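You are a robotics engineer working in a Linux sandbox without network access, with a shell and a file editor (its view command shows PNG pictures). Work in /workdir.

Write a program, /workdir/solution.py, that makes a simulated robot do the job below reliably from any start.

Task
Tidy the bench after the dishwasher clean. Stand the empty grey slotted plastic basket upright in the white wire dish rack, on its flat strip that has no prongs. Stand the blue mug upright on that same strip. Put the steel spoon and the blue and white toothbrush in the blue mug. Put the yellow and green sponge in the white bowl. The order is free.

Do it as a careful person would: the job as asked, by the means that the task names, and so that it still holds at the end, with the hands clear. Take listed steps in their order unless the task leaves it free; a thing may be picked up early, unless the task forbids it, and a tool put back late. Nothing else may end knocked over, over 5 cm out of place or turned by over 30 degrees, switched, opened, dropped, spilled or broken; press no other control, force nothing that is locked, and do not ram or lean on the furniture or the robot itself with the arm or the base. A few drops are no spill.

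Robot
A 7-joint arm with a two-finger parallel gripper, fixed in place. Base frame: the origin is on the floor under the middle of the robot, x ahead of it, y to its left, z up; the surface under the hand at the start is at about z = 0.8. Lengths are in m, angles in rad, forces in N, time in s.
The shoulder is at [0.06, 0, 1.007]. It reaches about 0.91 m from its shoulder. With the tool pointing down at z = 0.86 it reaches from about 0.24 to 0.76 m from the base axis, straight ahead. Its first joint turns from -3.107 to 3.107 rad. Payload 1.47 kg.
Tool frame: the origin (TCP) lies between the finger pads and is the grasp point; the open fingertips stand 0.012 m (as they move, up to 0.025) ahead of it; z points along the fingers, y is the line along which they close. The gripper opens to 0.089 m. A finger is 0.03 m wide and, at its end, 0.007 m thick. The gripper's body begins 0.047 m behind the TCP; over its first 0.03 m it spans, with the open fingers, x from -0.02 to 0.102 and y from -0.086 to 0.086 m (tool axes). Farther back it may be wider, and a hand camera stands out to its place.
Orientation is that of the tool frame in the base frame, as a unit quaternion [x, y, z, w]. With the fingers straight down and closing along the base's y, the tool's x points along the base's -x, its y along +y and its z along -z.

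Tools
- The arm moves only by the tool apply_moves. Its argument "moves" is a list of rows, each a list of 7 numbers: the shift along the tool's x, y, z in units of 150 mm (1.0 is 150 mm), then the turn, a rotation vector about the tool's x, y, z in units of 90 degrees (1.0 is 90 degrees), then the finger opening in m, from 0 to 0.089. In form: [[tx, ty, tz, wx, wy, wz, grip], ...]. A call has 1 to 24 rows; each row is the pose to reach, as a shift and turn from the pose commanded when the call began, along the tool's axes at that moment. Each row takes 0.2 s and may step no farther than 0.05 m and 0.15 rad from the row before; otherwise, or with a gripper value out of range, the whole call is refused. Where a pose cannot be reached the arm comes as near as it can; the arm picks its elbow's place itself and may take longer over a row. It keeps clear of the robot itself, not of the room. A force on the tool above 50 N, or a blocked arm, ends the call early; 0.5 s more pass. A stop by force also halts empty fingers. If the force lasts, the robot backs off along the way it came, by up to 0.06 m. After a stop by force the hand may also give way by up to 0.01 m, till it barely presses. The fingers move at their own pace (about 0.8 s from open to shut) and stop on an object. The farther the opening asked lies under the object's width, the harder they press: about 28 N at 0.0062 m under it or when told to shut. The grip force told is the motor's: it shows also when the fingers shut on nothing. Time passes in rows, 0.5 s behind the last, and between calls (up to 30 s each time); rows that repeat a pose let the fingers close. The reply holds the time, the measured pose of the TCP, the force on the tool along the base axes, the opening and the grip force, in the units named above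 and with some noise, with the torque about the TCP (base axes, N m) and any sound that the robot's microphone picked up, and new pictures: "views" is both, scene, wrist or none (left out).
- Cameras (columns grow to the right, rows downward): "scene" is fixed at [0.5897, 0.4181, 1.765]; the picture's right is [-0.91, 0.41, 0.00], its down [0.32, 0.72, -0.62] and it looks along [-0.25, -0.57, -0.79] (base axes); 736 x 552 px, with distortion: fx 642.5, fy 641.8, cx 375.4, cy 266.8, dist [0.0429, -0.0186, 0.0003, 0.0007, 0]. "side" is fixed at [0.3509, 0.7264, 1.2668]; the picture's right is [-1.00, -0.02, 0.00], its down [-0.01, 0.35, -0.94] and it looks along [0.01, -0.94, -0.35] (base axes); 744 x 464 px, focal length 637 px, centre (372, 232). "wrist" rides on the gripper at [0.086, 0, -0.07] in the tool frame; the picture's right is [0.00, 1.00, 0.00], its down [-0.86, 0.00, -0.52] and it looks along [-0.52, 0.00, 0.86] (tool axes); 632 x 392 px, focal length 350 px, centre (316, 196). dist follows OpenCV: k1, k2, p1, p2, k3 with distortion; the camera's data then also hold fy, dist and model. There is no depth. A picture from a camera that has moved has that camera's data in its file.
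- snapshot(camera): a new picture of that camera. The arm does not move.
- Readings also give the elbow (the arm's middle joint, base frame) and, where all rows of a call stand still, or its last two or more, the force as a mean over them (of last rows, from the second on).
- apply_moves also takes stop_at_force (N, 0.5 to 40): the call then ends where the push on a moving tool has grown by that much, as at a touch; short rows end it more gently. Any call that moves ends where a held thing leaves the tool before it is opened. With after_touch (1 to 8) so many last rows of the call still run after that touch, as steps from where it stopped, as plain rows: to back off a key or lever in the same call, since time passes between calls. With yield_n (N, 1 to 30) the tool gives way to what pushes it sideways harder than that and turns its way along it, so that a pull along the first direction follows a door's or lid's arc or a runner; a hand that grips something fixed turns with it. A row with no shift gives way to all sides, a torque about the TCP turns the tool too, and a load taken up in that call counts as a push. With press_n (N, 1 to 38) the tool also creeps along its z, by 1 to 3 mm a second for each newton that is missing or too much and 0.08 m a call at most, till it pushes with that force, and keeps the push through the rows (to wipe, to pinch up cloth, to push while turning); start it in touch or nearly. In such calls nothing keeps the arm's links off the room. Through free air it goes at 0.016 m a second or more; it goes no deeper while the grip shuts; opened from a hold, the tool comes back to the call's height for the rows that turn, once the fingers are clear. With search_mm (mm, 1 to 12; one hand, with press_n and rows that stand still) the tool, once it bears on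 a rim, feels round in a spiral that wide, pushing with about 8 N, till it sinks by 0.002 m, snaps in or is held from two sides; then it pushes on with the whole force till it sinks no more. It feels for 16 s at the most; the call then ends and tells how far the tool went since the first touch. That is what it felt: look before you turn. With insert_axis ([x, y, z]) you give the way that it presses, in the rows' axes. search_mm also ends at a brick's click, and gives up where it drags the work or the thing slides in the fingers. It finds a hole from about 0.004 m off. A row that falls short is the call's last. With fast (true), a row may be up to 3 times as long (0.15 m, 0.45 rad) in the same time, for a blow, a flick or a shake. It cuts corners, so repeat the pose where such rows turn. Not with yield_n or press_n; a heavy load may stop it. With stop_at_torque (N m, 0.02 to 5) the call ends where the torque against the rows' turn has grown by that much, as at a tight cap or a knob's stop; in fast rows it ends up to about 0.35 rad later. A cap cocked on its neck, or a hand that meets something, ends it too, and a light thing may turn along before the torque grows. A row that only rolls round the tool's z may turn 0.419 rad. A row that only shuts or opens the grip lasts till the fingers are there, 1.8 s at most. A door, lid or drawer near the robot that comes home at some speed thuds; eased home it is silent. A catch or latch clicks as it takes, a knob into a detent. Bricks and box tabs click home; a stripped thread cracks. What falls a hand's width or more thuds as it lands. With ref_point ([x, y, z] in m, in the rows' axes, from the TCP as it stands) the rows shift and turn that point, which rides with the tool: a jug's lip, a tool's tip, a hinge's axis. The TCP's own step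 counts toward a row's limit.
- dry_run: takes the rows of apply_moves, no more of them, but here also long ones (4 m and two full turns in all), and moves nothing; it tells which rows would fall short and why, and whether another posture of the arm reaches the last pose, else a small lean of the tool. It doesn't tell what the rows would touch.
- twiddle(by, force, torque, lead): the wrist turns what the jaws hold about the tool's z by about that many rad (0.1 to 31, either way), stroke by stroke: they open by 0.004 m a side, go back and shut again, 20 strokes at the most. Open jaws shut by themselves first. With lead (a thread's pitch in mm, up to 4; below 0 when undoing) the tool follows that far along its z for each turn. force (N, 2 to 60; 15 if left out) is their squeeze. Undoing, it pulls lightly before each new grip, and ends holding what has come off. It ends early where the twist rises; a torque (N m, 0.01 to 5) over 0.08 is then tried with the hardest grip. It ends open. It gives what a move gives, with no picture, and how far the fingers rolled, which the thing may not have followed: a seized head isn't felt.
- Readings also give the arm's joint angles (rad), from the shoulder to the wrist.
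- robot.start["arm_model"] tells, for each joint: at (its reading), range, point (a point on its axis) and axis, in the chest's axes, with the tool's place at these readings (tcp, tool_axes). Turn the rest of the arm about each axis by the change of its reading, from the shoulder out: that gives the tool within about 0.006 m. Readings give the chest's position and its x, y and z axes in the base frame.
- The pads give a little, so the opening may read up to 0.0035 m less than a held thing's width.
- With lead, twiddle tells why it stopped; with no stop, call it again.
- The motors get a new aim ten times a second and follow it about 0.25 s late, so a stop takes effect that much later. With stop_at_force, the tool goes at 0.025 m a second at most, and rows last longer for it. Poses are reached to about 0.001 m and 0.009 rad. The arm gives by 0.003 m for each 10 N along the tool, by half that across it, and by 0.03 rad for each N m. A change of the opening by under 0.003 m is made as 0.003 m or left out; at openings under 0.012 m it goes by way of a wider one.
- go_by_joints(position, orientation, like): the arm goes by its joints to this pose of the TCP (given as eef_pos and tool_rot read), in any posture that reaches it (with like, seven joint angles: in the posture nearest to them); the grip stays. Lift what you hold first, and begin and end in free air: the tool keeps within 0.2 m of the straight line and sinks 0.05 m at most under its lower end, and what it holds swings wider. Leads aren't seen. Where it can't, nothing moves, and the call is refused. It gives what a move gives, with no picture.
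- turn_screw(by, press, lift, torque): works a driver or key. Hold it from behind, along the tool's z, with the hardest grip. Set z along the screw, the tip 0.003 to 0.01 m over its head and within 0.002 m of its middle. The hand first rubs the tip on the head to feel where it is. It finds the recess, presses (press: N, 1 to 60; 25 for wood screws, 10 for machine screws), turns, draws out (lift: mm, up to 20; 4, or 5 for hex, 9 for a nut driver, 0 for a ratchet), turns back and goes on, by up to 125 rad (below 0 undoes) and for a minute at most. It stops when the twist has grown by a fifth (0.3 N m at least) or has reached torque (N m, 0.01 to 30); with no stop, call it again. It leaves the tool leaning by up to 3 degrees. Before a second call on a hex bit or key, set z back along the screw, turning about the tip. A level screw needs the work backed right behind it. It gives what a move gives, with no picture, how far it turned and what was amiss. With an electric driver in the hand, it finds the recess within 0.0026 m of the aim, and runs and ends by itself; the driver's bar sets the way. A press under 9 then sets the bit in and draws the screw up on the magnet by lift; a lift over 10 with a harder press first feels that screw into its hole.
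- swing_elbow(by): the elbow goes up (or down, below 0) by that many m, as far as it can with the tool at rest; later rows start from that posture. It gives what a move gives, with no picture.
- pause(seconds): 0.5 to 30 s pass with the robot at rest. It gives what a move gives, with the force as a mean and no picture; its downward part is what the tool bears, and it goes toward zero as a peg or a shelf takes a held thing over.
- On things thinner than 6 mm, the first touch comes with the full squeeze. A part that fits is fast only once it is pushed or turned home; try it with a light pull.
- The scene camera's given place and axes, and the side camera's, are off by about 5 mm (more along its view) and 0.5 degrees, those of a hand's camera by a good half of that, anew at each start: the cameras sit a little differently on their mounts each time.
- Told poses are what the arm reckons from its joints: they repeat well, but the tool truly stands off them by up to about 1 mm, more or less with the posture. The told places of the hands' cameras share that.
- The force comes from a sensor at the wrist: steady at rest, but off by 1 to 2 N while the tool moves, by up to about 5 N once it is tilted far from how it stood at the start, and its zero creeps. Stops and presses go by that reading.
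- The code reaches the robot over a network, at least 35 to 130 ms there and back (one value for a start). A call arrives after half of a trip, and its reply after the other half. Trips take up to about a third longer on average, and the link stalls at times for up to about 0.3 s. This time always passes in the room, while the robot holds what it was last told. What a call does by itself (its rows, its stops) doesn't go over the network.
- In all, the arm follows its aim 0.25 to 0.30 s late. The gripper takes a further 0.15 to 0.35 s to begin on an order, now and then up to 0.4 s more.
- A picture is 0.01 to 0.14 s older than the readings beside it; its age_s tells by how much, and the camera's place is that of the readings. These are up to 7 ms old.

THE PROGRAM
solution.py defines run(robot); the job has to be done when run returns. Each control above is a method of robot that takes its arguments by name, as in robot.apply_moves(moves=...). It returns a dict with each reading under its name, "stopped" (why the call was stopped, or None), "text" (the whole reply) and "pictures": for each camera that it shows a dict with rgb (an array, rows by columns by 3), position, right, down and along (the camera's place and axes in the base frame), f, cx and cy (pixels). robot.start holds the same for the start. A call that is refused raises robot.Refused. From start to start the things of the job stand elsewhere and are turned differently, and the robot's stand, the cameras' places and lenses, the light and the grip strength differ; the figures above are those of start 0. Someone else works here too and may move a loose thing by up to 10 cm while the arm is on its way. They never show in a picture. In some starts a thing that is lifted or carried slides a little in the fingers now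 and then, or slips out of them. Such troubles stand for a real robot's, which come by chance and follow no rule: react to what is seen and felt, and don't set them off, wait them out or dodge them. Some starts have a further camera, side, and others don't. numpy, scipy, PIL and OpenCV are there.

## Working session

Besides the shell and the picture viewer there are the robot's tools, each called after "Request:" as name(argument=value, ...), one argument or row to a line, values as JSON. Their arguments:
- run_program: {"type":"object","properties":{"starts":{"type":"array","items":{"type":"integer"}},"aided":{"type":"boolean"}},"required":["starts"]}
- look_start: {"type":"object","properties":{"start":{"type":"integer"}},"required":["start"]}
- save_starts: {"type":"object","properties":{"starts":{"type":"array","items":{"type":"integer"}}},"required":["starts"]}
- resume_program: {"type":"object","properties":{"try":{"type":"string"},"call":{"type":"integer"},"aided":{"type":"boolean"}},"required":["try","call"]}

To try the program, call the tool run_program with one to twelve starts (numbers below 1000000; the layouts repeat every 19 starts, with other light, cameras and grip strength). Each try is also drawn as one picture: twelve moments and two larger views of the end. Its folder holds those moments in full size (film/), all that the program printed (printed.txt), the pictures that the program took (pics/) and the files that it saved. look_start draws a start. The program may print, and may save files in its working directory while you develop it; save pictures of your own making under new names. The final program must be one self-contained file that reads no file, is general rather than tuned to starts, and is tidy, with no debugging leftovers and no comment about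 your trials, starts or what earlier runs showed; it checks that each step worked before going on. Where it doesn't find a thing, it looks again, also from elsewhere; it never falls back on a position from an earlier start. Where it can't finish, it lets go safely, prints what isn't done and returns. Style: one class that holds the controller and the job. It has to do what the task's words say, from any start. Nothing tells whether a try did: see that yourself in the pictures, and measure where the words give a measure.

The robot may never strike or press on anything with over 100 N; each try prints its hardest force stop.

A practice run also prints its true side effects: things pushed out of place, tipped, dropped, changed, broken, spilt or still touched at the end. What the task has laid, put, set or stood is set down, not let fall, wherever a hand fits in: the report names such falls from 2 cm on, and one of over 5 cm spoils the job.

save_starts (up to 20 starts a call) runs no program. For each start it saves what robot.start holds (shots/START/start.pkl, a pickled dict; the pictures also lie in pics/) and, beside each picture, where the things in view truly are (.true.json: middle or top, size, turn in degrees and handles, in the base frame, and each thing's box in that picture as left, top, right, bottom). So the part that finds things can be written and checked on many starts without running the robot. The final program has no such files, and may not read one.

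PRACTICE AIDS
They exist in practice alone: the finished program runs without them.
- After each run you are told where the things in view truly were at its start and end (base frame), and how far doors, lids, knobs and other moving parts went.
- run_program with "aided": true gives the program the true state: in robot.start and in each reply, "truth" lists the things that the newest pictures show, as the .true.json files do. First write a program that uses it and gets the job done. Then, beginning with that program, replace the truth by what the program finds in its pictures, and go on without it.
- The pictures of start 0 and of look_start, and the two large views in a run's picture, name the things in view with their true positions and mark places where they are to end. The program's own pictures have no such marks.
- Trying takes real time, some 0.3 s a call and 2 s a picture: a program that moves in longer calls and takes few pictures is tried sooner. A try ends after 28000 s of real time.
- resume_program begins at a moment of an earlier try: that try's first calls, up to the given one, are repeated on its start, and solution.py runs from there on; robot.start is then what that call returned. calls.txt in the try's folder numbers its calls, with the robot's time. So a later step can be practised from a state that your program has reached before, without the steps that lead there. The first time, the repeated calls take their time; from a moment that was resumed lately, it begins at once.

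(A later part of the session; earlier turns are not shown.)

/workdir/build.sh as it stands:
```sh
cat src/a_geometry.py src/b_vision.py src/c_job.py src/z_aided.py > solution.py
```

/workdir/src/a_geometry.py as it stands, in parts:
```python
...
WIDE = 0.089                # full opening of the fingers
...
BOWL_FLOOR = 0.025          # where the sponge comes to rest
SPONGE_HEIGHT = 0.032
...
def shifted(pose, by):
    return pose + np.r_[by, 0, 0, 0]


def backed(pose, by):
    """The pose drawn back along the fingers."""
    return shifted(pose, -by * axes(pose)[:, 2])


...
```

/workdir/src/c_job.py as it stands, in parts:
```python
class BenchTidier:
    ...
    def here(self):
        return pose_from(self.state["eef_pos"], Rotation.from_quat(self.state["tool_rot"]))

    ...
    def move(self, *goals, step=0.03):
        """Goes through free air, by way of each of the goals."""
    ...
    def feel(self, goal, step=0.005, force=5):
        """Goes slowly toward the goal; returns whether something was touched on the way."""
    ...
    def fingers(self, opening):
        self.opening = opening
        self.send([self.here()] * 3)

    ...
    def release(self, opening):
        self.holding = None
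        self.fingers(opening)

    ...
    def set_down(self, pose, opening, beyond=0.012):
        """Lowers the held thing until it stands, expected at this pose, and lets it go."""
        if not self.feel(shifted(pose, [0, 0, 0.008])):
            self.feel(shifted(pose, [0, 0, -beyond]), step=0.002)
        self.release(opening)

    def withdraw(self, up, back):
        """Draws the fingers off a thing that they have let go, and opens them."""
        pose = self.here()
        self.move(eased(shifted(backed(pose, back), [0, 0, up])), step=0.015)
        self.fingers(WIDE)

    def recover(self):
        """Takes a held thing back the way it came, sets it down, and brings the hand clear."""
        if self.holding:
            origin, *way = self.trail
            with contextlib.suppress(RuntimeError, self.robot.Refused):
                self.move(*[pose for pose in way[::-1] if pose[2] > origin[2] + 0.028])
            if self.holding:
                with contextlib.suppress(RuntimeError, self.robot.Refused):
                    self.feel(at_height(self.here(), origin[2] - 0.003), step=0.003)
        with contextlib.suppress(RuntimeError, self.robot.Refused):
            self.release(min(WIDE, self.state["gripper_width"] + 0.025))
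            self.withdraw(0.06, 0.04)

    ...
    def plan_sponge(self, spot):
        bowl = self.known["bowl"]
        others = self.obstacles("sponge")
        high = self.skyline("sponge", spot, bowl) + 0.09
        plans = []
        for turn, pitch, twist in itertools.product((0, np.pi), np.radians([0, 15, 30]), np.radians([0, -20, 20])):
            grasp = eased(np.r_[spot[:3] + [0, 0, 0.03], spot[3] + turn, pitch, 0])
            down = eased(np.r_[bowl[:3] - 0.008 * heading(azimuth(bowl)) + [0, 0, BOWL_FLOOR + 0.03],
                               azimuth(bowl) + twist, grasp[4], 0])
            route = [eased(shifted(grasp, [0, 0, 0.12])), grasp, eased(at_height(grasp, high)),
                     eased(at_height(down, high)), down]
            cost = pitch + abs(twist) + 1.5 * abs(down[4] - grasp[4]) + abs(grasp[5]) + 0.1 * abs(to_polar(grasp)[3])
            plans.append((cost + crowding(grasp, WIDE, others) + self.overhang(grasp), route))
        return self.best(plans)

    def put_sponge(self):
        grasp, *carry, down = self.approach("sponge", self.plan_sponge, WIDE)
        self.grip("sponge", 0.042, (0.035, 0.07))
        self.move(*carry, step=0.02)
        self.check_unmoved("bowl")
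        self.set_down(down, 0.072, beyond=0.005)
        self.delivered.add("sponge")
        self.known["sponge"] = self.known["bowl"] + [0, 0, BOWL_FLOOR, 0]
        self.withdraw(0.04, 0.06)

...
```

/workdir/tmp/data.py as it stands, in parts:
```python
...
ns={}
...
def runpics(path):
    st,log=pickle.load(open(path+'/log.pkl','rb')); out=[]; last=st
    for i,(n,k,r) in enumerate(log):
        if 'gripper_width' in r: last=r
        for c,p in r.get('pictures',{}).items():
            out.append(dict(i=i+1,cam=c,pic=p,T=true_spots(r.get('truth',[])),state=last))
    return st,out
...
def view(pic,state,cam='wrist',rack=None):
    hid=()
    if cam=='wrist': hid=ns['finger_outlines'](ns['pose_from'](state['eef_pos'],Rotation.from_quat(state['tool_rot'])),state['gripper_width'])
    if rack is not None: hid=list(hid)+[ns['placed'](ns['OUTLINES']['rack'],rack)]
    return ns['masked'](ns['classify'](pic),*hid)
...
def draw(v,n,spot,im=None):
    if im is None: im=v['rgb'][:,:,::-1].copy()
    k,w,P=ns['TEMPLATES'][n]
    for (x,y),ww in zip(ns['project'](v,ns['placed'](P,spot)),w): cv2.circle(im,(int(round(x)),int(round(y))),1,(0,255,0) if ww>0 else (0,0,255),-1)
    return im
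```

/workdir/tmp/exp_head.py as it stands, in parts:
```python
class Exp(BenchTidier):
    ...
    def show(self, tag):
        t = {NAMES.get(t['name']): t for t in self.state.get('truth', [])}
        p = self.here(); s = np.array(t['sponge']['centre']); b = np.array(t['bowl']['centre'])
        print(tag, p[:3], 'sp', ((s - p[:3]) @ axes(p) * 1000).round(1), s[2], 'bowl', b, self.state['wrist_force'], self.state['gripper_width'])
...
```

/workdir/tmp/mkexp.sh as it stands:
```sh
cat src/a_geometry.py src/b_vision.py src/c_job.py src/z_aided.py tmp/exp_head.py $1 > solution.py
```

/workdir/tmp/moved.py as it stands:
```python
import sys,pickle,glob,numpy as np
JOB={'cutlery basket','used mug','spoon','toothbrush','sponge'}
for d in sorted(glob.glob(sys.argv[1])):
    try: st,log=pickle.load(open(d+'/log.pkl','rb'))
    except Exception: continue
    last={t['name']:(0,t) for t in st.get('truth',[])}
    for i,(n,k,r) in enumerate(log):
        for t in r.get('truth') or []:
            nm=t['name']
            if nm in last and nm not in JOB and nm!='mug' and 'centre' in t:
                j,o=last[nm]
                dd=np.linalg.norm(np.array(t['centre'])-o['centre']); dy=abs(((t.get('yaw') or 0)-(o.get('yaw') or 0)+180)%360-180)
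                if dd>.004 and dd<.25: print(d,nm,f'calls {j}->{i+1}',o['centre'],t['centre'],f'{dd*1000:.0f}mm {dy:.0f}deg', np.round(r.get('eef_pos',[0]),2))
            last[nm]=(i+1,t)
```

View /workdir/runs/027_start72/sheet.png

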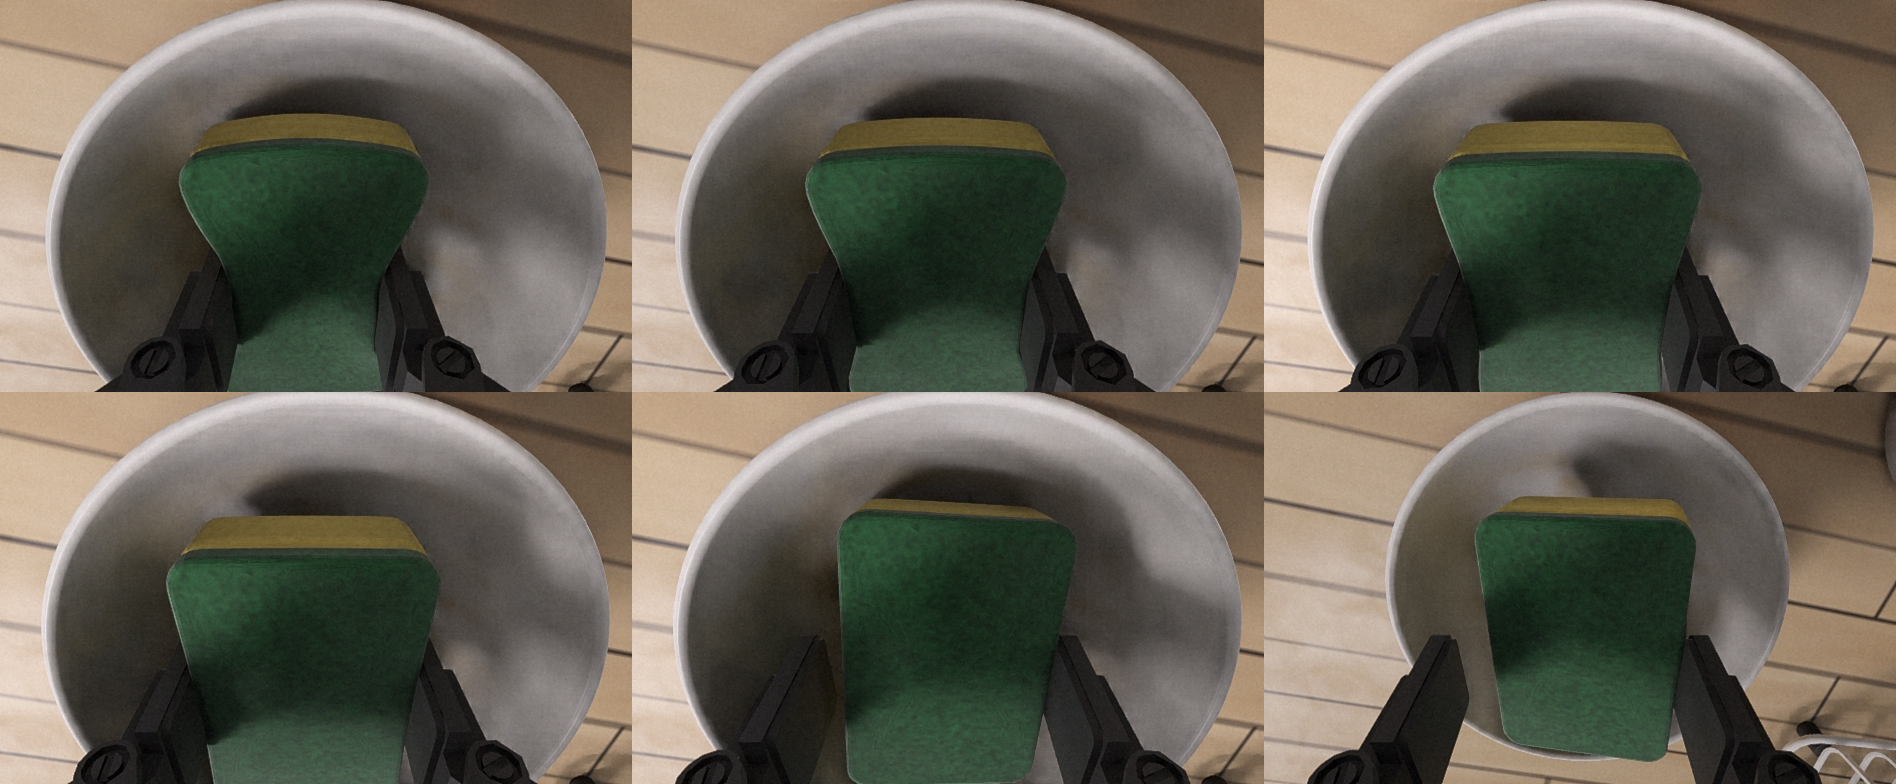

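```bash
cd /workdir && cat > tmp/exp1.py <<'E'
import pickle
def go(e):
    e.show('start')
    pics = []
    for o in (.08, .089):
        e.fingers(o); e.show(o)
        pics += [e.robot.snapshot(camera='wrist')['pictures']['wrist']['rgb']]
    p = e.here()
    e.move(shifted(backed(p, .02), [0, 0, .02]), step=.015); e.show('up')
    pics += [e.robot.snapshot(camera='wrist')['pictures']['wrist']['rgb']]
    cv2.imwrite('sheet.png', np.hstack(pics[:3])[:, :, ::-1])
E
sh tmp/mkexp.sh tmp/exp1.py
```

```text
(no output)
```

Request:
resume_program(
  try="022_start72",
  call=75,
  aided=true,
)

```text
start 72: the program ran to its end; ended at 164 s after 6 calls; force stops 0; side effects: none; picture: runs/028_start72/film.png
truly, at the start (base frame, m): cutlery basket middle [0.579, 0.148, 0.891], turned -95.0 degrees; drainer top [0.47, -0.228, 0.824], turned -86.0 degrees; used mug middle [0.435, 0.449, 0.847], turned 96.0 degrees; spoon middle [0.419, 0.084, 0.809], turned -4.0 degrees; toothbrush middle [0.29, 0.211, 0.808], turned -86.0 degrees; sponge middle [0.556, 0.332, 0.816]; used cereal bowl middle [0.77, 0.14, 0.834], turned -90.0 degrees
truly, at the end (base frame, m): cutlery basket middle [0.467, -0.161, 0.915], turned -176.0 degrees; drainer top [0.47, -0.228, 0.824], turned -86.0 degrees; used mug middle [0.493, -0.327, 0.872], turned 53.0 degrees; spoon middle [0.419, 0.084, 0.809], turned -4.0 degrees; toothbrush middle [0.29, 0.211, 0.808], turned -86.0 degrees; sponge middle [0.765, 0.148, 0.841]; used cereal bowl middle [0.768, 0.143, 0.834], turned -91.0 degrees; spray bottle middle [0.93, 0.11, 0.935], turned -90.0 degrees; vinegar bottle middle [0.92, 0.25, 0.916], turned -90.0 degrees; spray bottle trigger middle [0.93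, 0.146, 1.025], turned to -0.0 degrees (shut 0.0, open 20.0); funnel middle [0.9, -0.04, 0.862], turned 0.0 degrees; lid middle [0.92, 0.25, 1.027], turned -90.0 degrees; dishwasher salt lid middle [0.91, 0.38, 0.902], turned -90.0 degrees; dishwasher salt tub middle [0.91, 0.38, 0.852], turned -90.0 degrees; left bench drawer middle [0.491, 0.282, 0.674], slid to 0.0 (shut 0.0, open 0.42); baking soda lid middle [0.85, 0.53, 0.895], turned -90.0 degrees
truly, parts that move: spray bottle trigger turns from 0 (shut) to 20 (open) degrees: -0 at the start, -0 to -0 on the way, -0 at the end; left bench drawer slides from 0 (shut) to 420 (open) mm: 0 at the start, 0 to 0 on the way, 0 at the end
start [0.76  0.145 0.851] sp [ 3.2 -0.  16.2] 0.835 bowl [0.77  0.14  0.834] [1.7, -0.4, 2.7] 0.0444
0.08 [0.759 0.145 0.85 ] sp [ 6.2 -0.5  9.8] 0.841 bowl [0.768 0.142 0.834] [0.1, -0.3, -0.6] 0.0803
0.089 [0.759 0.145 0.85 ] sp [ 5.3 -2.1  9.7] 0.841 bowl [0.768 0.143 0.834] [0.3, -1.6, -0.3] 0.0889
up [0.756 0.145 0.889] sp [ 3.1 -1.2 48.5] 0.841 bowl [0.768 0.143 0.834] [0.1, 0.2, -0.8] 0.0889
```

```bash
cd /workdir && cat > tmp/exp1.py <<'E'
def go(e):
    e.show('start')
    e.feel(shifted(e.here(), [0, 0, -.005])); e.show('down')
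    e.fingers(.084); e.show('open')
    e.withdraw(.04, .06); e.show('up')
E
sh tmp/mkexp.sh tmp/exp1.py; for s in 66 70 58; do grep -m1 'feel sponge' runs/022_start$s/debug.txt; done
```

```text
[70 t=138] feel sponge False [-0.     0.    -0.001] [0.8, 0.1, 0.3] 0.0436
[72 t=149] feel sponge False [0.    0.001 0.001] [0.3, 0.5, 1.5] 0.0445
[73 t=153] feel sponge False [-0.     0.001  0.001] [0.1, 0.8, 1.2] 0.0444
```

Request:
resume_program(
  try="022_start66",
  call=70,
  aided=true,
)

```text
start 66: the program ran to its end; ended at 145 s after 4 calls; force stops 0; side effects: none; picture: runs/029_start66/film.png
truly, at the start (base frame, m): cutlery basket middle [0.552, 0.337, 0.891], turned -50.0 degrees; drainer top [0.726, -0.009, 0.824], turned -45.0 degrees; used mug middle [0.307, 0.249, 0.847], turned 67.0 degrees; spoon middle [0.484, 0.179, 0.809], turned 41.0 degrees; toothbrush middle [0.396, 0.087, 0.808], turned -41.0 degrees; sponge middle [0.439, 0.487, 0.816]; used cereal bowl middle [0.664, 0.508, 0.834], turned 137.0 degrees
truly, at the end (base frame, m): cutlery basket middle [0.755, -0.035, 0.915], turned -135.0 degrees; used mug middle [0.643, 0.094, 0.872], turned -5.0 degrees; spoon middle [0.484, 0.179, 0.809], turned 41.0 degrees; toothbrush middle [0.396, 0.087, 0.808], turned -41.0 degrees; sponge middle [0.661, 0.509, 0.841]; used cereal bowl middle [0.664, 0.508, 0.834], turned 137.0 degrees; vinegar bottle middle [0.721, 0.651, 0.916], turned -45.0 degrees; lid middle [0.721, 0.651, 1.027], turned -45.0 degrees; spray bottle trigger middle [0.801, 0.585, 1.025], turned to -0.0 degrees (shut 0.0, open 20.0); spray bottle middle [0.827, 0.559, 0.935], turned -45.0 degrees; dishwasher salt lid middle [0.622,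 0.736, 0.902], turned -45.0 degrees; dishwasher salt tub middle [0.622, 0.736, 0.852], turned -45.0 degrees; funnel middle [0.912, 0.432, 0.862], turned 45.0 degrees; baking soda lid middle [0.473, 0.799, 0.895], turned -45.0 degrees; baking soda tub middle [0.473, 0.799, 0.849], turned -45.0 degrees; measuring cup middle [0.33, 0.623, 0.828], turned -80.0 degrees
truly, parts that move: kitchen scale tare button slides from 0 (shut) to 2 (open) mm: -0 at the start, -0 to -0 on the way, -0 at the end; spray bottle trigger turns from 0 (shut) to 20 (open) degrees: -0 at the start, -0 to -0 on the way, -0 at the end; left bench drawer slides from 0 (shut) to 420 (open) mm: 0 at the start, 0 to 0 on the way, 0 at the end; right bench drawer slides from 0 (shut) to 420 (open) mm: 0 at the start, 0 to 0 on the way, 0 at the end
start [0.655 0.508 0.862] sp [-4.6  0.5 18.9] 0.843 bowl [0.664 0.508 0.834] [0.8, 0.1, 0.3] 0.0436
down [0.656 0.509 0.858] sp [-3.3  0.1 17.8] 0.84 bowl [0.664 0.508 0.834] [1.2, 0.4, 0.9] 0.0436
open [0.656 0.509 0.857] sp [-2.2  3.1 16.7] 0.841 bowl [0.664 0.508 0.834] [0.3, 0.0, 0.0] 0.0836
up [0.638 0.493 0.953] sp [-17.4   2.7 114.4] 0.841 bowl [0.664 0.508 0.834] [0.4, -0.2, -0.1] 0.0888
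```

```bash
cd /workdir && python - <<'E'
p='src/c_job.py'; s=open(p).read()
s=s.replace("""        self.set_down(down, 0.072, beyond=0.005)
""","""        self.feel(down)
        self.release(0.084)     # wide, or the foam may catch on a finger as it withdraws
""")
s=s.replace("[0, 0, BOWL_FLOOR + 0.03],","[0, 0, BOWL_FLOOR + SPONGE_HEIGHT],")
s=s.replace("""            self.release(min(WIDE, self.state["gripper_width"] + 0.025))
""","""            self.release(WIDE if self.holding == "sponge" else min(WIDE, self.state["gripper_width"] + 0.025))
""")
open(p,'w').write(s)
E
sh build.sh; grep -E 'basket|rack' runs/022_start73/debug.txt | cut -c1-150 | head -60; cat runs/022_start73/printed.txt | head
```

```text
[0 t=0] match rack 0.7 1.09 [ 0.49  -0.557  0.805  4.722] err 13mm 1deg z=1.17
[0 t=0] match basket 0.7 0.76 [ 0.528 -0.198  0.8    3.052] err 4mm -0deg z=1.17
[4 t=13] match rack 0.13 0.44 [ 0.482 -0.515  0.8    1.571] err 56mm -180deg z=1.10
[5 t=13] match rack 0.7 1.08 [ 0.492 -0.562  0.801  4.722] err 8mm 1deg z=1.10
[8 t=22] match rack 0.13 0.70 [ 0.488 -0.624  0.812  4.71 ] err 54mm -0deg z=1.10
[11 t=28] match rack 0.13 0.69 [ 0.488 -0.655  0.811  4.716] err 85mm 0deg z=1.10
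[15 t=36] match basket 0.13 0.91 [ 0.523 -0.2    0.8    3.063] err 7mm 0deg z=1.10
[18 t=39] match basket 0.13 0.99 [ 0.522 -0.2    0.8    3.058] err 7mm 0deg z=1.09
[20 t=44] match basket 0.13 0.76 [ 0.526 -0.197  0.8    3.054] err 6mm -0deg z=1.02
[22 t=49] grip basket 0.0096 28.2
[23 t=55] TROUBLE the basket slipped from the fingers | stopped in row 24: the held thing left the tool; the commanded pose is now the measured one [ 
[31 t=65] match rack 0.13 0.86 [ 0.488 -0.566  0.8    4.71 ] err 4mm -0deg z=1.10
[34 t=70] match rack 0.13 0.90 [ 0.487 -0.566  0.799  4.708] err 4mm -0deg z=1.10
[37 t=76] match basket 0.13 0.35 [ 0.475 -0.328  0.8   -0.026] err 330mm 84deg z=1.10
[38 t=76] match basket 0.7 0.51 [ 0.191 -0.266  0.8    1.585] err 435mm -4deg z=1.10
[39 t=76] match basket 0.7 0.51 [0.188 0.148 0.8   1.638] err 824mm -1deg z=1.10
[42 t=80] match basket 0.3 0.32 [ 0.63  -0.397  0.8    1.648] err 343mm -1deg z=1.16
[46 t=86] match basket 0.3 0.41 [0.676 0.388 0.8   1.856] err 1074mm 11deg z=1.16
[50 t=93] match basket 0.3 0.55 [ 0.373 -0.612  0.824  1.548] err 45mm -6deg z=1.16
[55 t=103] match basket 0.3 0.52 [ 0.635  0.364  0.8   -0.022] err 1040mm 84deg z=1.16
[59 t=110] match basket 0.3 0.38 [ 0.148 -0.339  0.8    0.   ] err 398mm 85deg z=1.16
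[63 t=115] match basket 0.3 0.49 [0.148 0.157 0.8   2.976] err 843mm 76deg z=1.16
[67 t=122] match basket 0.3 0.46 [ 0.198 -0.347  0.8    1.553] err 362mm -6deg z=1.16
[71 t=129] match basket 0.3 0.49 [0.198 0.076 0.8   1.557] err 752mm -6deg z=1.16
[76 t=142] match rack 0.13 0.89 [ 0.487 -0.566  0.8    4.706] err 4mm -0deg z=1.10
[99 t=192] match rack 0.13 0.84 [ 0.488 -0.566  0.8    4.708] err 4mm -0deg z=1.10
[259 t=479] match rack 0.13 0.83 [ 0.487 -0.566  0.8    4.708] err 4mm -0deg z=1.10
[260 t=479] match basket 0.7 0.58 [ 0.406 -0.696  0.824  1.692] err 48mm 2deg z=1.10
[261 t=479] match basket 0.7 0.54 [0.188 0.152 0.8   1.594] err 827mm -4deg z=1.10
[264 t=486] match basket 0.3 0.38 [ 0.628 -0.468  0.8    1.462] err 293mm -11deg z=1.16
[268 t=491] match basket 0.3 0.42 [0.674 0.381 0.8   1.795] err 1067mm 8deg z=1.16
[272 t=498] match basket 0.3 0.55 [ 0.373 -0.613  0.824  1.553] err 44mm -6deg z=1.16
[277 t=510] match basket 0.3 0.51 [ 0.645  0.363  0.8   -0.022] err 1042mm 84deg z=1.16
[281 t=517] match basket 0.3 0.37 [0.176 0.101 0.8   1.202] err 782mm -26deg z=1.16
[285 t=523] match basket 0.3 0.48 [0.139 0.158 0.8   2.972] err 848mm 75deg z=1.16
[289 t=531] match basket 0.3 0.45 [ 0.194 -0.341  0.8    1.596] err 369mm -4deg z=1.16
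[293 t=538] match basket 0.3 0.49 [0.198 0.076 0.8   1.557] err 752mm -6deg z=1.16
[298 t=549] match rack 0.13 0.83 [ 0.488 -0.566  0.8    4.706] err 5mm -0deg z=1.10
Not done: the basket on the rack's strip (the basket is nowhere to be seen).
```

View /workdir/runs/022_start73/film.png

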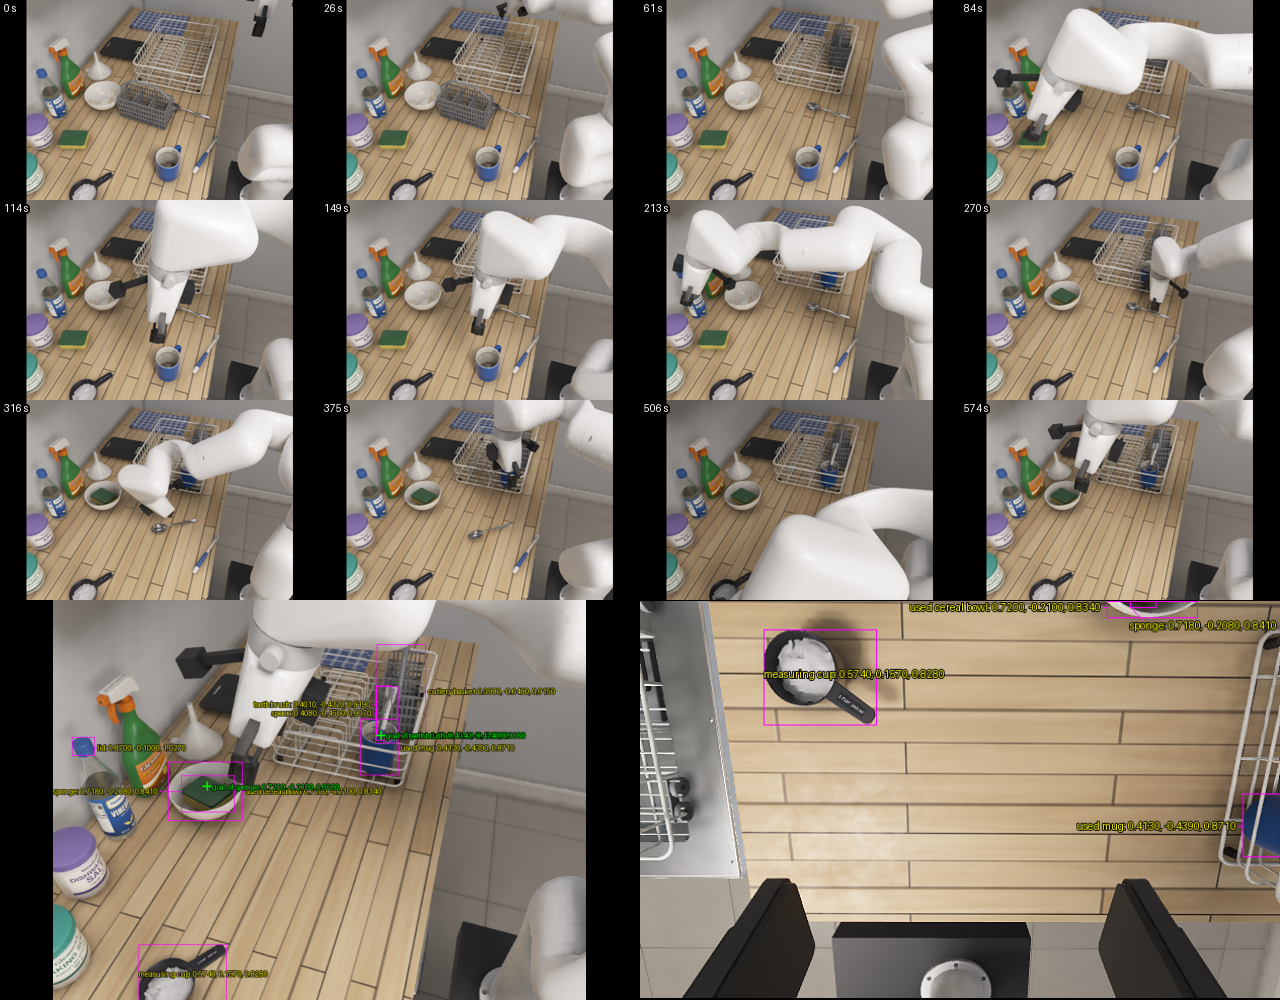

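```bash
cd /workdir && cat > tmp/rk.py <<'E'
import sys; sys.path.insert(0,'tmp')
from data import *
np.set_printoptions(precision=3,suppress=True,linewidth=200)
st,ps=runpics('runs/022_start73')
ims=[]
for p in ps:
    if p['cam']=='wrist' and p['i'] in (4,8,11,31):
        v=view(p['pic'],p['state']); t=p['T']['rack']
        print(p['i'],[ (dz,round(float(ns['refine']('rack',[v],t+[0,0,dz,0])[0]),2),(ns['refine']('rack',[v],t+[0,0,dz,0])[1]-t)[:3]*1000) for dz in (0,)])
        print('   ',[(round(float(s),2),((x-t)[:3]*1000).round()) for s,x in ns['search']('rack',[v],np.r_[t[:2],.8],.13)[:4]])
        ims.append(draw(v,'rack',ns['refine']('rack',[v],t)[1]))
cv2.imwrite('tmp/a.jpg',np.vstack([np.hstack(ims[:2]),np.hstack(ims[2:])]))
E
python tmp/rk.py
```

```text
4 [(0, 1.1, array([-2. ,  4. , 10.5]))]
    [(0.69, array([ -2., -54.,  12.])), (0.44, array([-8., 55.,  0.])), (0.41, array([-43.,   4.,  -2.])), (0.39, array([-8., 25., -1.]))]
8 [(0, 1.1, array([-2.5 ,  4.  , 11.25]))]
    [(0.7, array([ -3., -54.,  12.])), (0.43, array([-9., 55.,  1.])), (0.4, array([-44.,   4.,  -3.])), (0.37, array([-9., 26., -2.]))]
11 [(0, 1.04, array([-2.  ,  5.5 , 11.25]))]
    [(0.66, array([-26.,   5.,   9.])), (0.53, array([ 9., 54., -4.])), (0.48, array([-28.,  56.,   3.])), (0.46, array([-27., -55.,   4.]))]
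31 [(0, 0.85, array([-2.  ,  5.5 , 11.25]))]
    [(0.65, array([ -3., -54.,  13.])), (0.56, array([ -3., -84.,  11.])), (0.4, array([-28., -55.,   5.])), (0.39, array([37., 56.,  7.]))]
```

View /workdir/tmp/a.jpg

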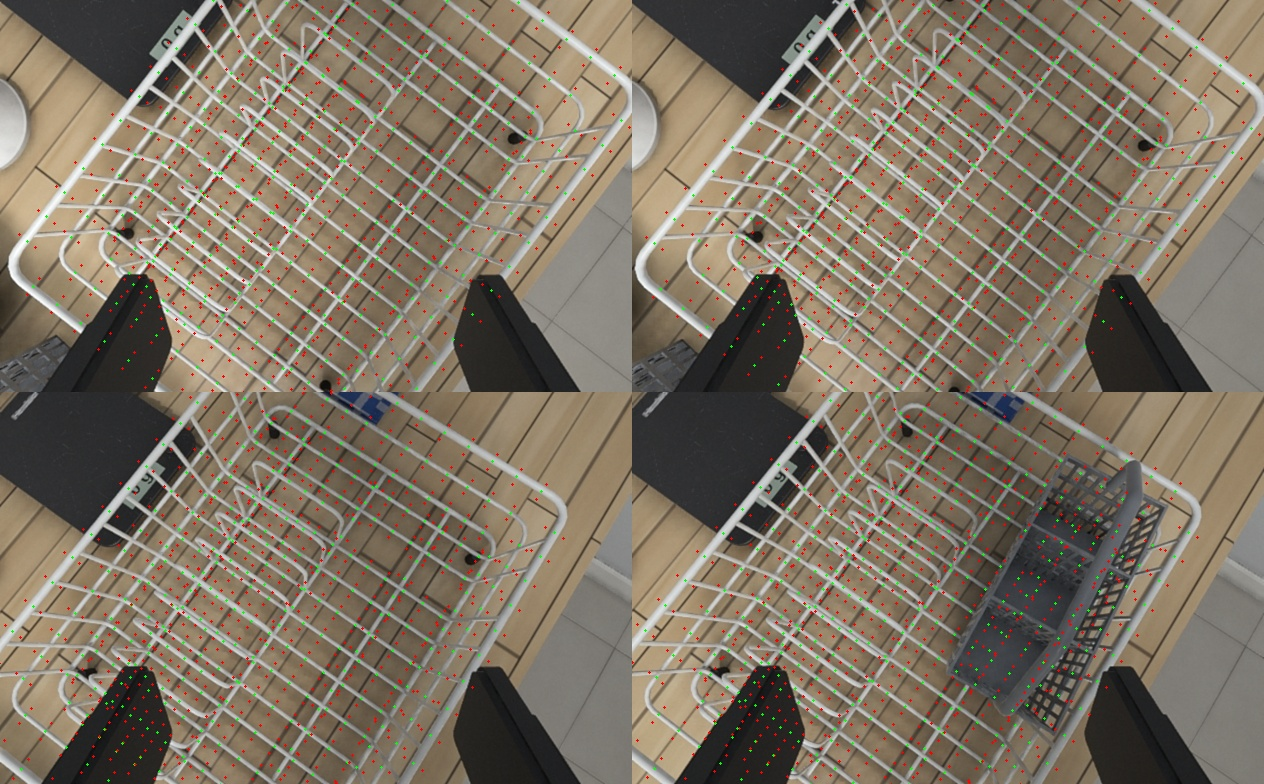

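```bash
cd /workdir && cat > tmp/rk2.py <<'E'
import sys,glob,time; sys.path.insert(0,'tmp')
from data import *
from multiprocessing import Pool
np.set_printoptions(precision=3,suppress=True,linewidth=200)
cv2.setNumThreads(1)
def job(d):
    st,ps=runpics(d); out=[]
    idx=[int(l[1:].split()[0]) for l in open(d+'/debug.txt') if 'match rack 0.13' in l]
    rng=np.random.default_rng(len(d)+int(d.split('start')[1]))
    for p in [p for p in ps if p['cam']=='wrist' and p['i'] in (idx[0],idx[-1]) and 'rack' in p['T']]:
        v0=view(p['pic'],p['state']); t=p['T']['rack']
        s0,x0=max((ns['refine']('rack',[v0],t+[0,0,dz,0]) for dz in (-.008,0,.008)),key=lambda e:e[0])
        al=np.array(v0['along']); e0=(.8-x0[2])/al[2]
        for e in (-.014,-.005,.005,.014):
            v=dict(v0,position=np.array(v0['position'])+(e0+e)*al)
            c=t[:2]+rng.normal(0,.01,2); res=[]
            t0=time.time()
            F={dz:ns['search']('rack',[v],np.r_[c,.8+dz],.13) for dz in (0,-.009,.009)}
            for L in ((0,),(0,-.009,.009)):
                s,x=max((f for dz in L for f in F[dz]),key=lambda e:e[0])
                res.append((s,np.linalg.norm(x[:2]-t[:2])))
            out.append((d,p['i'],e,e0,s0,*res[0],*res[1],time.time()-t0))
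    return out
D=sorted(glob.glob('runs/022_*')+glob.glob('runs/012_*')+glob.glob('runs/011_*'))
R=sum(Pool(os.cpu_count()).map(job,D),[])
A=np.array([r[2:] for r in R])
print('n',len(A),'camera errors',np.percentile(A[:,1],[0,5,50,95,100])*1000,'time',A[:,-1].mean())
for e in (-.014,-.005,.005,.014):
    B=A[A[:,0]==e]; print(e,'single bad',(B[:,4]>.015).sum(),'triple bad',(B[:,6]>.015).sum(),'of',len(B))
for r in R:
    if r[8]>.015: print(r[0],r[1],np.array(r[2:]))
print('true scores',np.percentile(A[:,2],[0,5,50]))
E
nproc; timeout 550 python tmp/rk2.py
```

```text
2
```

```bash
cd /workdir && grep -E 'basket|rack' runs/022_start69/debug.txt | cut -c1-150 | head -24; echo; grep -E 'mug' runs/022_start58/debug.txt | cut -c1-150 | head -24; python tmp/early.py 'runs/022_*' | cut -c1-200 | head -30; python tmp/moved.py 'runs/022_*' | cut -c1-200 | head
```

```text
[0 t=0] match rack 0.7 0.82 [ 0.492 -0.621  0.8    4.705] err 3mm -0deg z=1.20
[0 t=0] match basket 0.7 0.59 [ 0.733 -0.671  0.8    1.559] err 454mm 88deg z=1.20
[4 t=14] match rack 0.13 1.15 [ 0.49  -0.622  0.802  4.717] err 2mm 0deg z=1.10
[5 t=14] match basket 0.7 0.59 [ 0.733 -0.671  0.8    1.555] err 454mm 88deg z=1.10
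[6 t=14] match basket 0.7 0.54 [0.202 0.072 0.8   1.577] err 475mm 89deg z=1.10
[9 t=24] match basket 0.3 0.80 [ 0.543 -0.26   0.8    0.034] err 1mm 1deg z=1.16
[12 t=28] match basket 0.13 0.84 [ 0.543 -0.263  0.8    0.022] err 4mm 0deg z=1.10
[15 t=32] match basket 0.13 0.88 [ 0.533 -0.263  0.8    0.022] err 9mm 0deg z=1.09
[17 t=37] match basket 0.13 0.78 [ 0.533 -0.263  0.8    0.   ] err 9mm -1deg z=1.02
[19 t=42] grip basket 0.0092 28.0
[22 t=52] feel basket False [ 0.    -0.    -0.001] [0.0, -0.2, -1.6] 0.0092
[23 t=55] feel basket True [-0.    -0.     0.003] [0.1, 0.0, 1.3] 0.0092
[23 t=55] release basket [ 0.407 -0.663  0.986 -1.559  0.53  -0.   ]
[30 t=65] match rack 0.13 0.96 [ 0.489 -0.622  0.8    4.717] err 2mm 0deg z=1.10
[33 t=70] match basket 0.13 0.91 [ 0.407 -0.68   0.824  1.579] err 1mm -1deg z=1.10
[36 t=73] match rack 0.13 0.96 [ 0.489 -0.622  0.8    4.717] err 2mm 0deg z=1.10
[58 t=121] match rack 0.13 0.89 [ 0.489 -0.622  0.801  4.717] err 2mm 0deg z=1.10
[161 t=299] match rack 0.13 0.88 [ 0.489 -0.622  0.799  4.717] err 2mm 0deg z=1.10
[164 t=304] match basket 0.13 0.87 [ 0.407 -0.68   0.824  1.583] err 2mm -0deg z=1.10
[167 t=308] match rack 0.13 0.88 [ 0.489 -0.622  0.8    4.717] err 2mm 0deg z=1.10

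[0 t=0] match mug 0.7 0.75 [0.21  0.338 0.8   4.876] err 9mm 4deg z=1.17
[34 t=75] match mug 0.13 0.98 [0.219 0.335 0.8   4.81 ] err 5mm 1deg z=1.10
[37 t=79] match mug 0.13 0.87 [0.219 0.335 0.8   4.636] err 5mm -9deg z=1.00
[39 t=83] match mug 0.13 0.70 [0.22  0.334 0.8   4.603] err 6mm -11deg z=0.93
[41 t=88] grip mug 0.0077 28.2
[44 t=100] feel mug False [-0.    -0.001  0.   ] [-0.2, 0.7, -3.1] 0.0073
[45 t=102] feel mug False [-0.     0.001  0.002] [1.0, 0.9, 0.5] 0.0073
[46 t=104] feel mug True [-0.     0.     0.021] [-0.6, 0.5, -0.7] 0.0073
[46 t=104] release mug [0.692 0.066 0.91  1.916 0.003 0.007]
[56 t=122] match mug 0.13 1.03 [0.659 0.053 0.824 5.922] err 2mm -2deg z=1.10
[87 t=172] match mug 0.13 1.04 [0.659 0.053 0.824 5.92 ] err 2mm -2deg z=1.10
[110 t=215] match mug 0.13 1.05 [0.659 0.053 0.824 5.934] err 2mm -1deg z=1.10
[148 t=279] match mug 0.13 0.92 [0.643 0.044 0.824 6.019] err 3mm 4deg z=1.10
[151 t=281] match mug 0.13 0.91 [0.644 0.045 0.824 5.892] err 2mm -3deg z=1.10
[177 t=333] match mug 0.13 0.89 [0.644 0.045 0.824 5.927] err 3mm -1deg z=1.10
[189 t=348] match mug 0.13 0.90 [0.644 0.045 0.824 5.899] err 2mm -3deg z=1.10
[198 t=358] match mug 0.13 0.89 [0.644 0.045 0.824 5.913] err 2mm -2deg z=1.10
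[201 t=361] match mug 0.13 0.89 [0.644 0.045 0.824 5.927] err 2mm -1deg z=1.10
022_start58 drop 0 end [-30.  -1.   2.] spoon [ 20. -19.  84.]>[ 21. -18.  84.] tilt 62 yaw 142 8: the force on the tool changed by as much as was asked; th
022_start73 drop 2 end [-60.  -0.  30.] spoon [28.  0. 83.]>[27.  9. 83.] tilt 58 yaw -167 8: the force on the tool changed by as much as was asked; th
022_start70 drop 0 end [-27.   2.   9.] spoon [28. -1. 83.]>[ 25. -11.  83.] tilt 57 yaw 164 5: the force on the tool changed by as much as was asked; th
022_start72 drop 0 end [-24.   3.   6.] spoon [28.  7. 83.]>[27.  7. 83.] tilt 55 yaw -174 7: the force on the tool changed by as much as was asked; th
022_start37 drop 1 end [-23.  -1.   7.] spoon [27. -2. 82.]>[27. -2. 82.] tilt 55 yaw 179 6: the force on the tool changed by as much as was asked; th
022_start65 drop 2 end [-26.  -2.   4.] spoon [26. -9. 83.]>[ 24. -12.  83.] tilt 57 yaw 162 6: the force on the tool changed by as much as was asked; th
022_start68 drop 2 end [-25.  -2.   8.] spoon [27. -3. 82.]>[ 26. -10.  83.] tilt 55 yaw 166 
022_start73 drop 2 end [-60.  -0.  30.] spoon [28.  0. 83.]>[27.  9. 83.] tilt 58 yaw -167 8: the force on the tool changed by as much as was asked; th
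022_start75 drop 2 end [-25.   4.   8.] spoon [28.  4. 83.]>[ 25. -10.  83.] tilt 57 yaw 162 4: the force on the tool changed by as much as was asked; th
022_start74 drop 3 end [-27.   3.   6.] spoon [28.  1. 83.]>[27.  1. 83.] tilt 56 yaw 178 5: the force on the tool changed by as much as was asked; th
022_start69 drop 5 end [-27.   2.  16.] spoon [27. -3. 83.]>[27. -3. 83.] tilt 55 yaw 172 5: the force on the tool changed by as much as was asked; th
022_start66 drop 7 end [-26.   4.   9.] spoon [27. -8. 83.]>[27. -8. 83.] tilt 55 yaw 166 4: the force on the tool changed by as much as was asked; th
022_start67 drop 9 end [-25.   2.  16.] spoon [29. -3. 84.]>[ 24. -12.  85.] tilt 63 yaw 147 15: the force on the tool changed by as much as was asked; t
runs/022_start66 used cereal bowl calls 86->87 [0.664, 0.508, 0.834] [0.663, 0.518, 0.842] 13mm 5deg [0.68 0.55 0.86]
runs/022_start66 used cereal bowl calls 89->90 [0.663, 0.517, 0.841] [0.659, 0.515, 0.834] 8mm 5deg [0.67 0.53 0.95]
runs/022_start66 used cereal bowl calls 214->215 [0.659, 0.515, 0.834] [0.66, 0.525, 0.841] 12mm 4deg [0.68 0.55 0.86]
runs/022_start66 used cereal bowl calls 217->218 [0.66, 0.524, 0.841] [0.658, 0.527, 0.834] 8mm 2deg [0.66 0.53 0.95]
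runs/022_start66 used cereal bowl calls 230->231 [0.658, 0.527, 0.834] [0.655, 0.536, 0.834] 9mm 7deg [0.68 0.56 0.87]
```

```bash
cd /workdir; pkill -f rk2.py; sed -i "s/^D=sorted.*/D=sorted(glob.glob('runs\/022_*'))/; s/for e in (-.014,-.005,.005,.014)/for e in (-.014,.005,.014)/g" tmp/rk2.py && (nohup python tmp/rk2.py > tmp/rk2.out 2>&1 &) ; python tmp/trace.py runs/022_start58 mug 128 146 | cut -c1-210; cat tmp/early.py | head -30; grep -E 'toothbrush' runs/022_start73/debug.txt | cut -c1-170 | tail -14
```

```text
128 apply 5 t=240.8 [0.551 0.451 0.945 1.218 0.003] w=0.0889 f=0 [0.676 0.049 0.872] yaw -19.0 tilt 0 in tool [-0.334  0.256  0.074]  
129 snaps 0 t=240.8 [0.551 0.451 0.945 1.218 0.003] w=0.0889 f=0 [0.676 0.049 0.872] yaw -19.0 tilt 0 in tool [-0.334  0.256  0.074]  
130 apply 15 t=244.9 [0.552 0.455 0.875 1.211 0.001] w=0.0325 f=0 [0.676 0.049 0.872] yaw -19.0 tilt 0 in tool [-0.337  0.259  0.004]  
131 snaps 0 t=244.9 [0.552 0.455 0.875 1.211 0.001] w=0.0325 f=0 [0.676 0.049 0.872] yaw -19.0 tilt 0 in tool [-0.337  0.259  0.004]  
132 apply 9 t=247.7 [0.552 0.456 0.83  1.203 0.   ] w=0.0325 f=0 [0.676 0.049 0.872] yaw -19.0 tilt 0 in tool [-0.335  0.262 -0.044]  
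133 apply 9 t=249.7 [0.552 0.456 0.825 1.203 0.   ] w=0.0325 f=0 [0.676 0.049 0.872] yaw -19.0 tilt 0 in tool [-0.335  0.262 -0.049] stopped in row 7: the force on the tool chang 
134 apply 3 t=251.6 [0.552 0.456 0.825 1.203 0.001] w=0.0112 f=28 [0.676 0.049 0.872] yaw -19.0 tilt 0 in tool [-0.335  0.262 -0.046]  
135 apply 24 t=257.0 [0.617 0.151 1.094 0.931 1.396] w=0.0112 f=28 [0.676 0.049 0.872] yaw -19.0 tilt 0 in tool [-0.227  0.108 -0.01 ]  
136 apply 4 t=258.4 [0.66  0.054 1.096 0.808 1.394] w=0.0028 f=25 [0.676 0.049 0.872] yaw -19.0 tilt 0 in tool [-0.219  0.014  0.047]  
137 apply 1 t=259.3 [0.66  0.054 1.097 0.773 1.287] w=0.0028 f=25 [0.676 0.049 0.872] yaw -19.0 tilt 0 in tool [-0.214  0.016  0.07 ]  
138 apply 12 t=262.3 [0.661 0.055 1.037 0.794 1.285] w=0.0028 f=25 [0.674 0.048 0.873] yaw -19.0 tilt 2 in tool [-0.156  0.014  0.05 ]  
139 apply 14 t=265.8 [0.661 0.055 0.967 0.795 1.147] w=0.0028 f=24 [0.661 0.041 0.872] yaw -19.0 tilt 0 in tool [-0.091  0.009  0.03 ]  
140 apply 8 t=267.6 [0.662 0.056 0.962 0.789 1.145] w=0.0028 f=25 [0.661 0.041 0.871] yaw -19.0 tilt 0 in tool [-0.088  0.01   0.027] stopped in row 6: the force on the tool chang 
141 apply 3 t=269.4 [0.662 0.056 0.962 0.789 1.145] w=0.0347 f=0 [0.661 0.041 0.871] yaw -19.0 tilt 0 in tool [-0.088  0.01   0.027]  
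142 apply 6 t=271.3 [0.617 0.01  1.011 0.793 1.146] w=0.0347 f=0 [0.661 0.041 0.871] yaw -19.0 tilt 0 in tool [-0.105  0.009  0.106]  
143 apply 3 t=273.3 [0.616 0.01  1.011 0.793 1.146] w=0.0889 f=0 [0.661 0.041 0.871] yaw -19.0 tilt 0 in tool [-0.105  0.01   0.107]  
144 apply 5 t=275.0 [0.617 0.01  1.081 0.785 0.52 ] w=0.0889 f=0 [0.661 0.041 0.871] yaw -19.0 tilt 0 in tool [-0.058  0.01   0.208]  
145 apply 6 t=276.9 [0.619 0.05  1.1   0.092 0.55 ] w=0.0889 f=0 [0.661 0.041 0.871] yaw -19.0 tilt 0 in tool [-0.085  0.012  0.216]  
146 go_by 0 t=278.1 [0.619 0.05  1.1   0.092 0.55 ] w=0.0889 f=0 [0.661 0.041 0.871] yaw -19.0 tilt 0 in tool [-0.085  0.012  0.216]  
import sys; sys.path.insert(0,'tmp')
from data import *
import re
np.set_printoptions(precision=0,suppress=True,linewidth=220)
rows=[]
for d in sorted(glob.glob(sys.argv[1])):
    try: L=open(d+'/debug.txt').read().split('\n'); st,log=pickle.load(open(d+'/log.pkl','rb'))
    except Exception: continue
    for i,l in enumerate(L):
        m=re.search(r'\[(\d+) t=\d+\] release toothbrush',l)
        if m and 'feel' in L[i-1]:
            c=int(m[1]); r=log[c-1][2]; r0=log[c-2][2]
            def get(r,n): return [t for t in r['truth'] if ns['NAMES'].get(t['name'])==n][0]
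            try:
                mug=true_spots(r['truth'])['mug']; pose=ns['pose_from'](r['eef_pos'],Rotation.from_quat(r['tool_rot']))
                fr=np.r_[mug[:3],pose[3]]; rel=lambda p:ns['relative'](np.array(p),fr)*1000
                fin=next(x[2] for x in log[c+2:] if x[2].get('truth'))
                drop=(get(r,'toothbrush')['centre'][2]-get(fin,'toothbrush')['centre'][2])*1000
                end=pose[:3]+ns['axes'](pose)@[-.128,0,.017]
                s=get(r,'spoon')
                rows.append((drop,f"{d[5:]} drop {drop:.0f} end {rel(end)} spoon {rel(get(r0,'spoon')['centre'])}>{rel(s['centre'])} tilt {s['tilt']} yaw {(s['yaw']-np.degrees(pose[3])+180)%360-180:.0f} {(r['stopped'] or '')[15:75]}"))
            except IndexError: pass
rows.sort()
for _,r in rows[::6]+rows[-11:]: print(r)
[0 t=0] match toothbrush 0.7 0.95 [ 0.258 -0.09   0.8    1.299] err 5mm 2deg z=1.17
[232 t=426] match toothbrush 0.13 0.95 [ 0.259 -0.089  0.8    1.265] err 5mm 0deg z=1.10
[236 t=433] match toothbrush 0.13 0.97 [ 0.262 -0.093  0.8    1.219] err 3mm -2deg z=0.94
[238 t=438] match toothbrush 0.13 0.98 [ 0.262 -0.085  0.8    1.215] err 10mm -2deg z=0.88
[241 t=444] grip toothbrush 0.0105 27.4
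[244 t=453] seat toothbrush 12mm 21deg true (array([-0.034,  0.   ,  0.031]), 102) 0.0087
[246 t=458] feel toothbrush False [0.    0.001 0.   ] [0.1, -0.7, -0.1] 0.0087
[247 t=462] feel toothbrush False [ 0.    -0.     0.001] [0.5, 0.3, 2.8] 0.0087
[248 t=464] feel toothbrush True [ 0.    -0.001  0.003] [0.4, -0.9, 1.0] 0.0087
[248 t=464] release toothbrush [ 0.402 -0.43   0.964 -1.756  0.887  0.   ]
```

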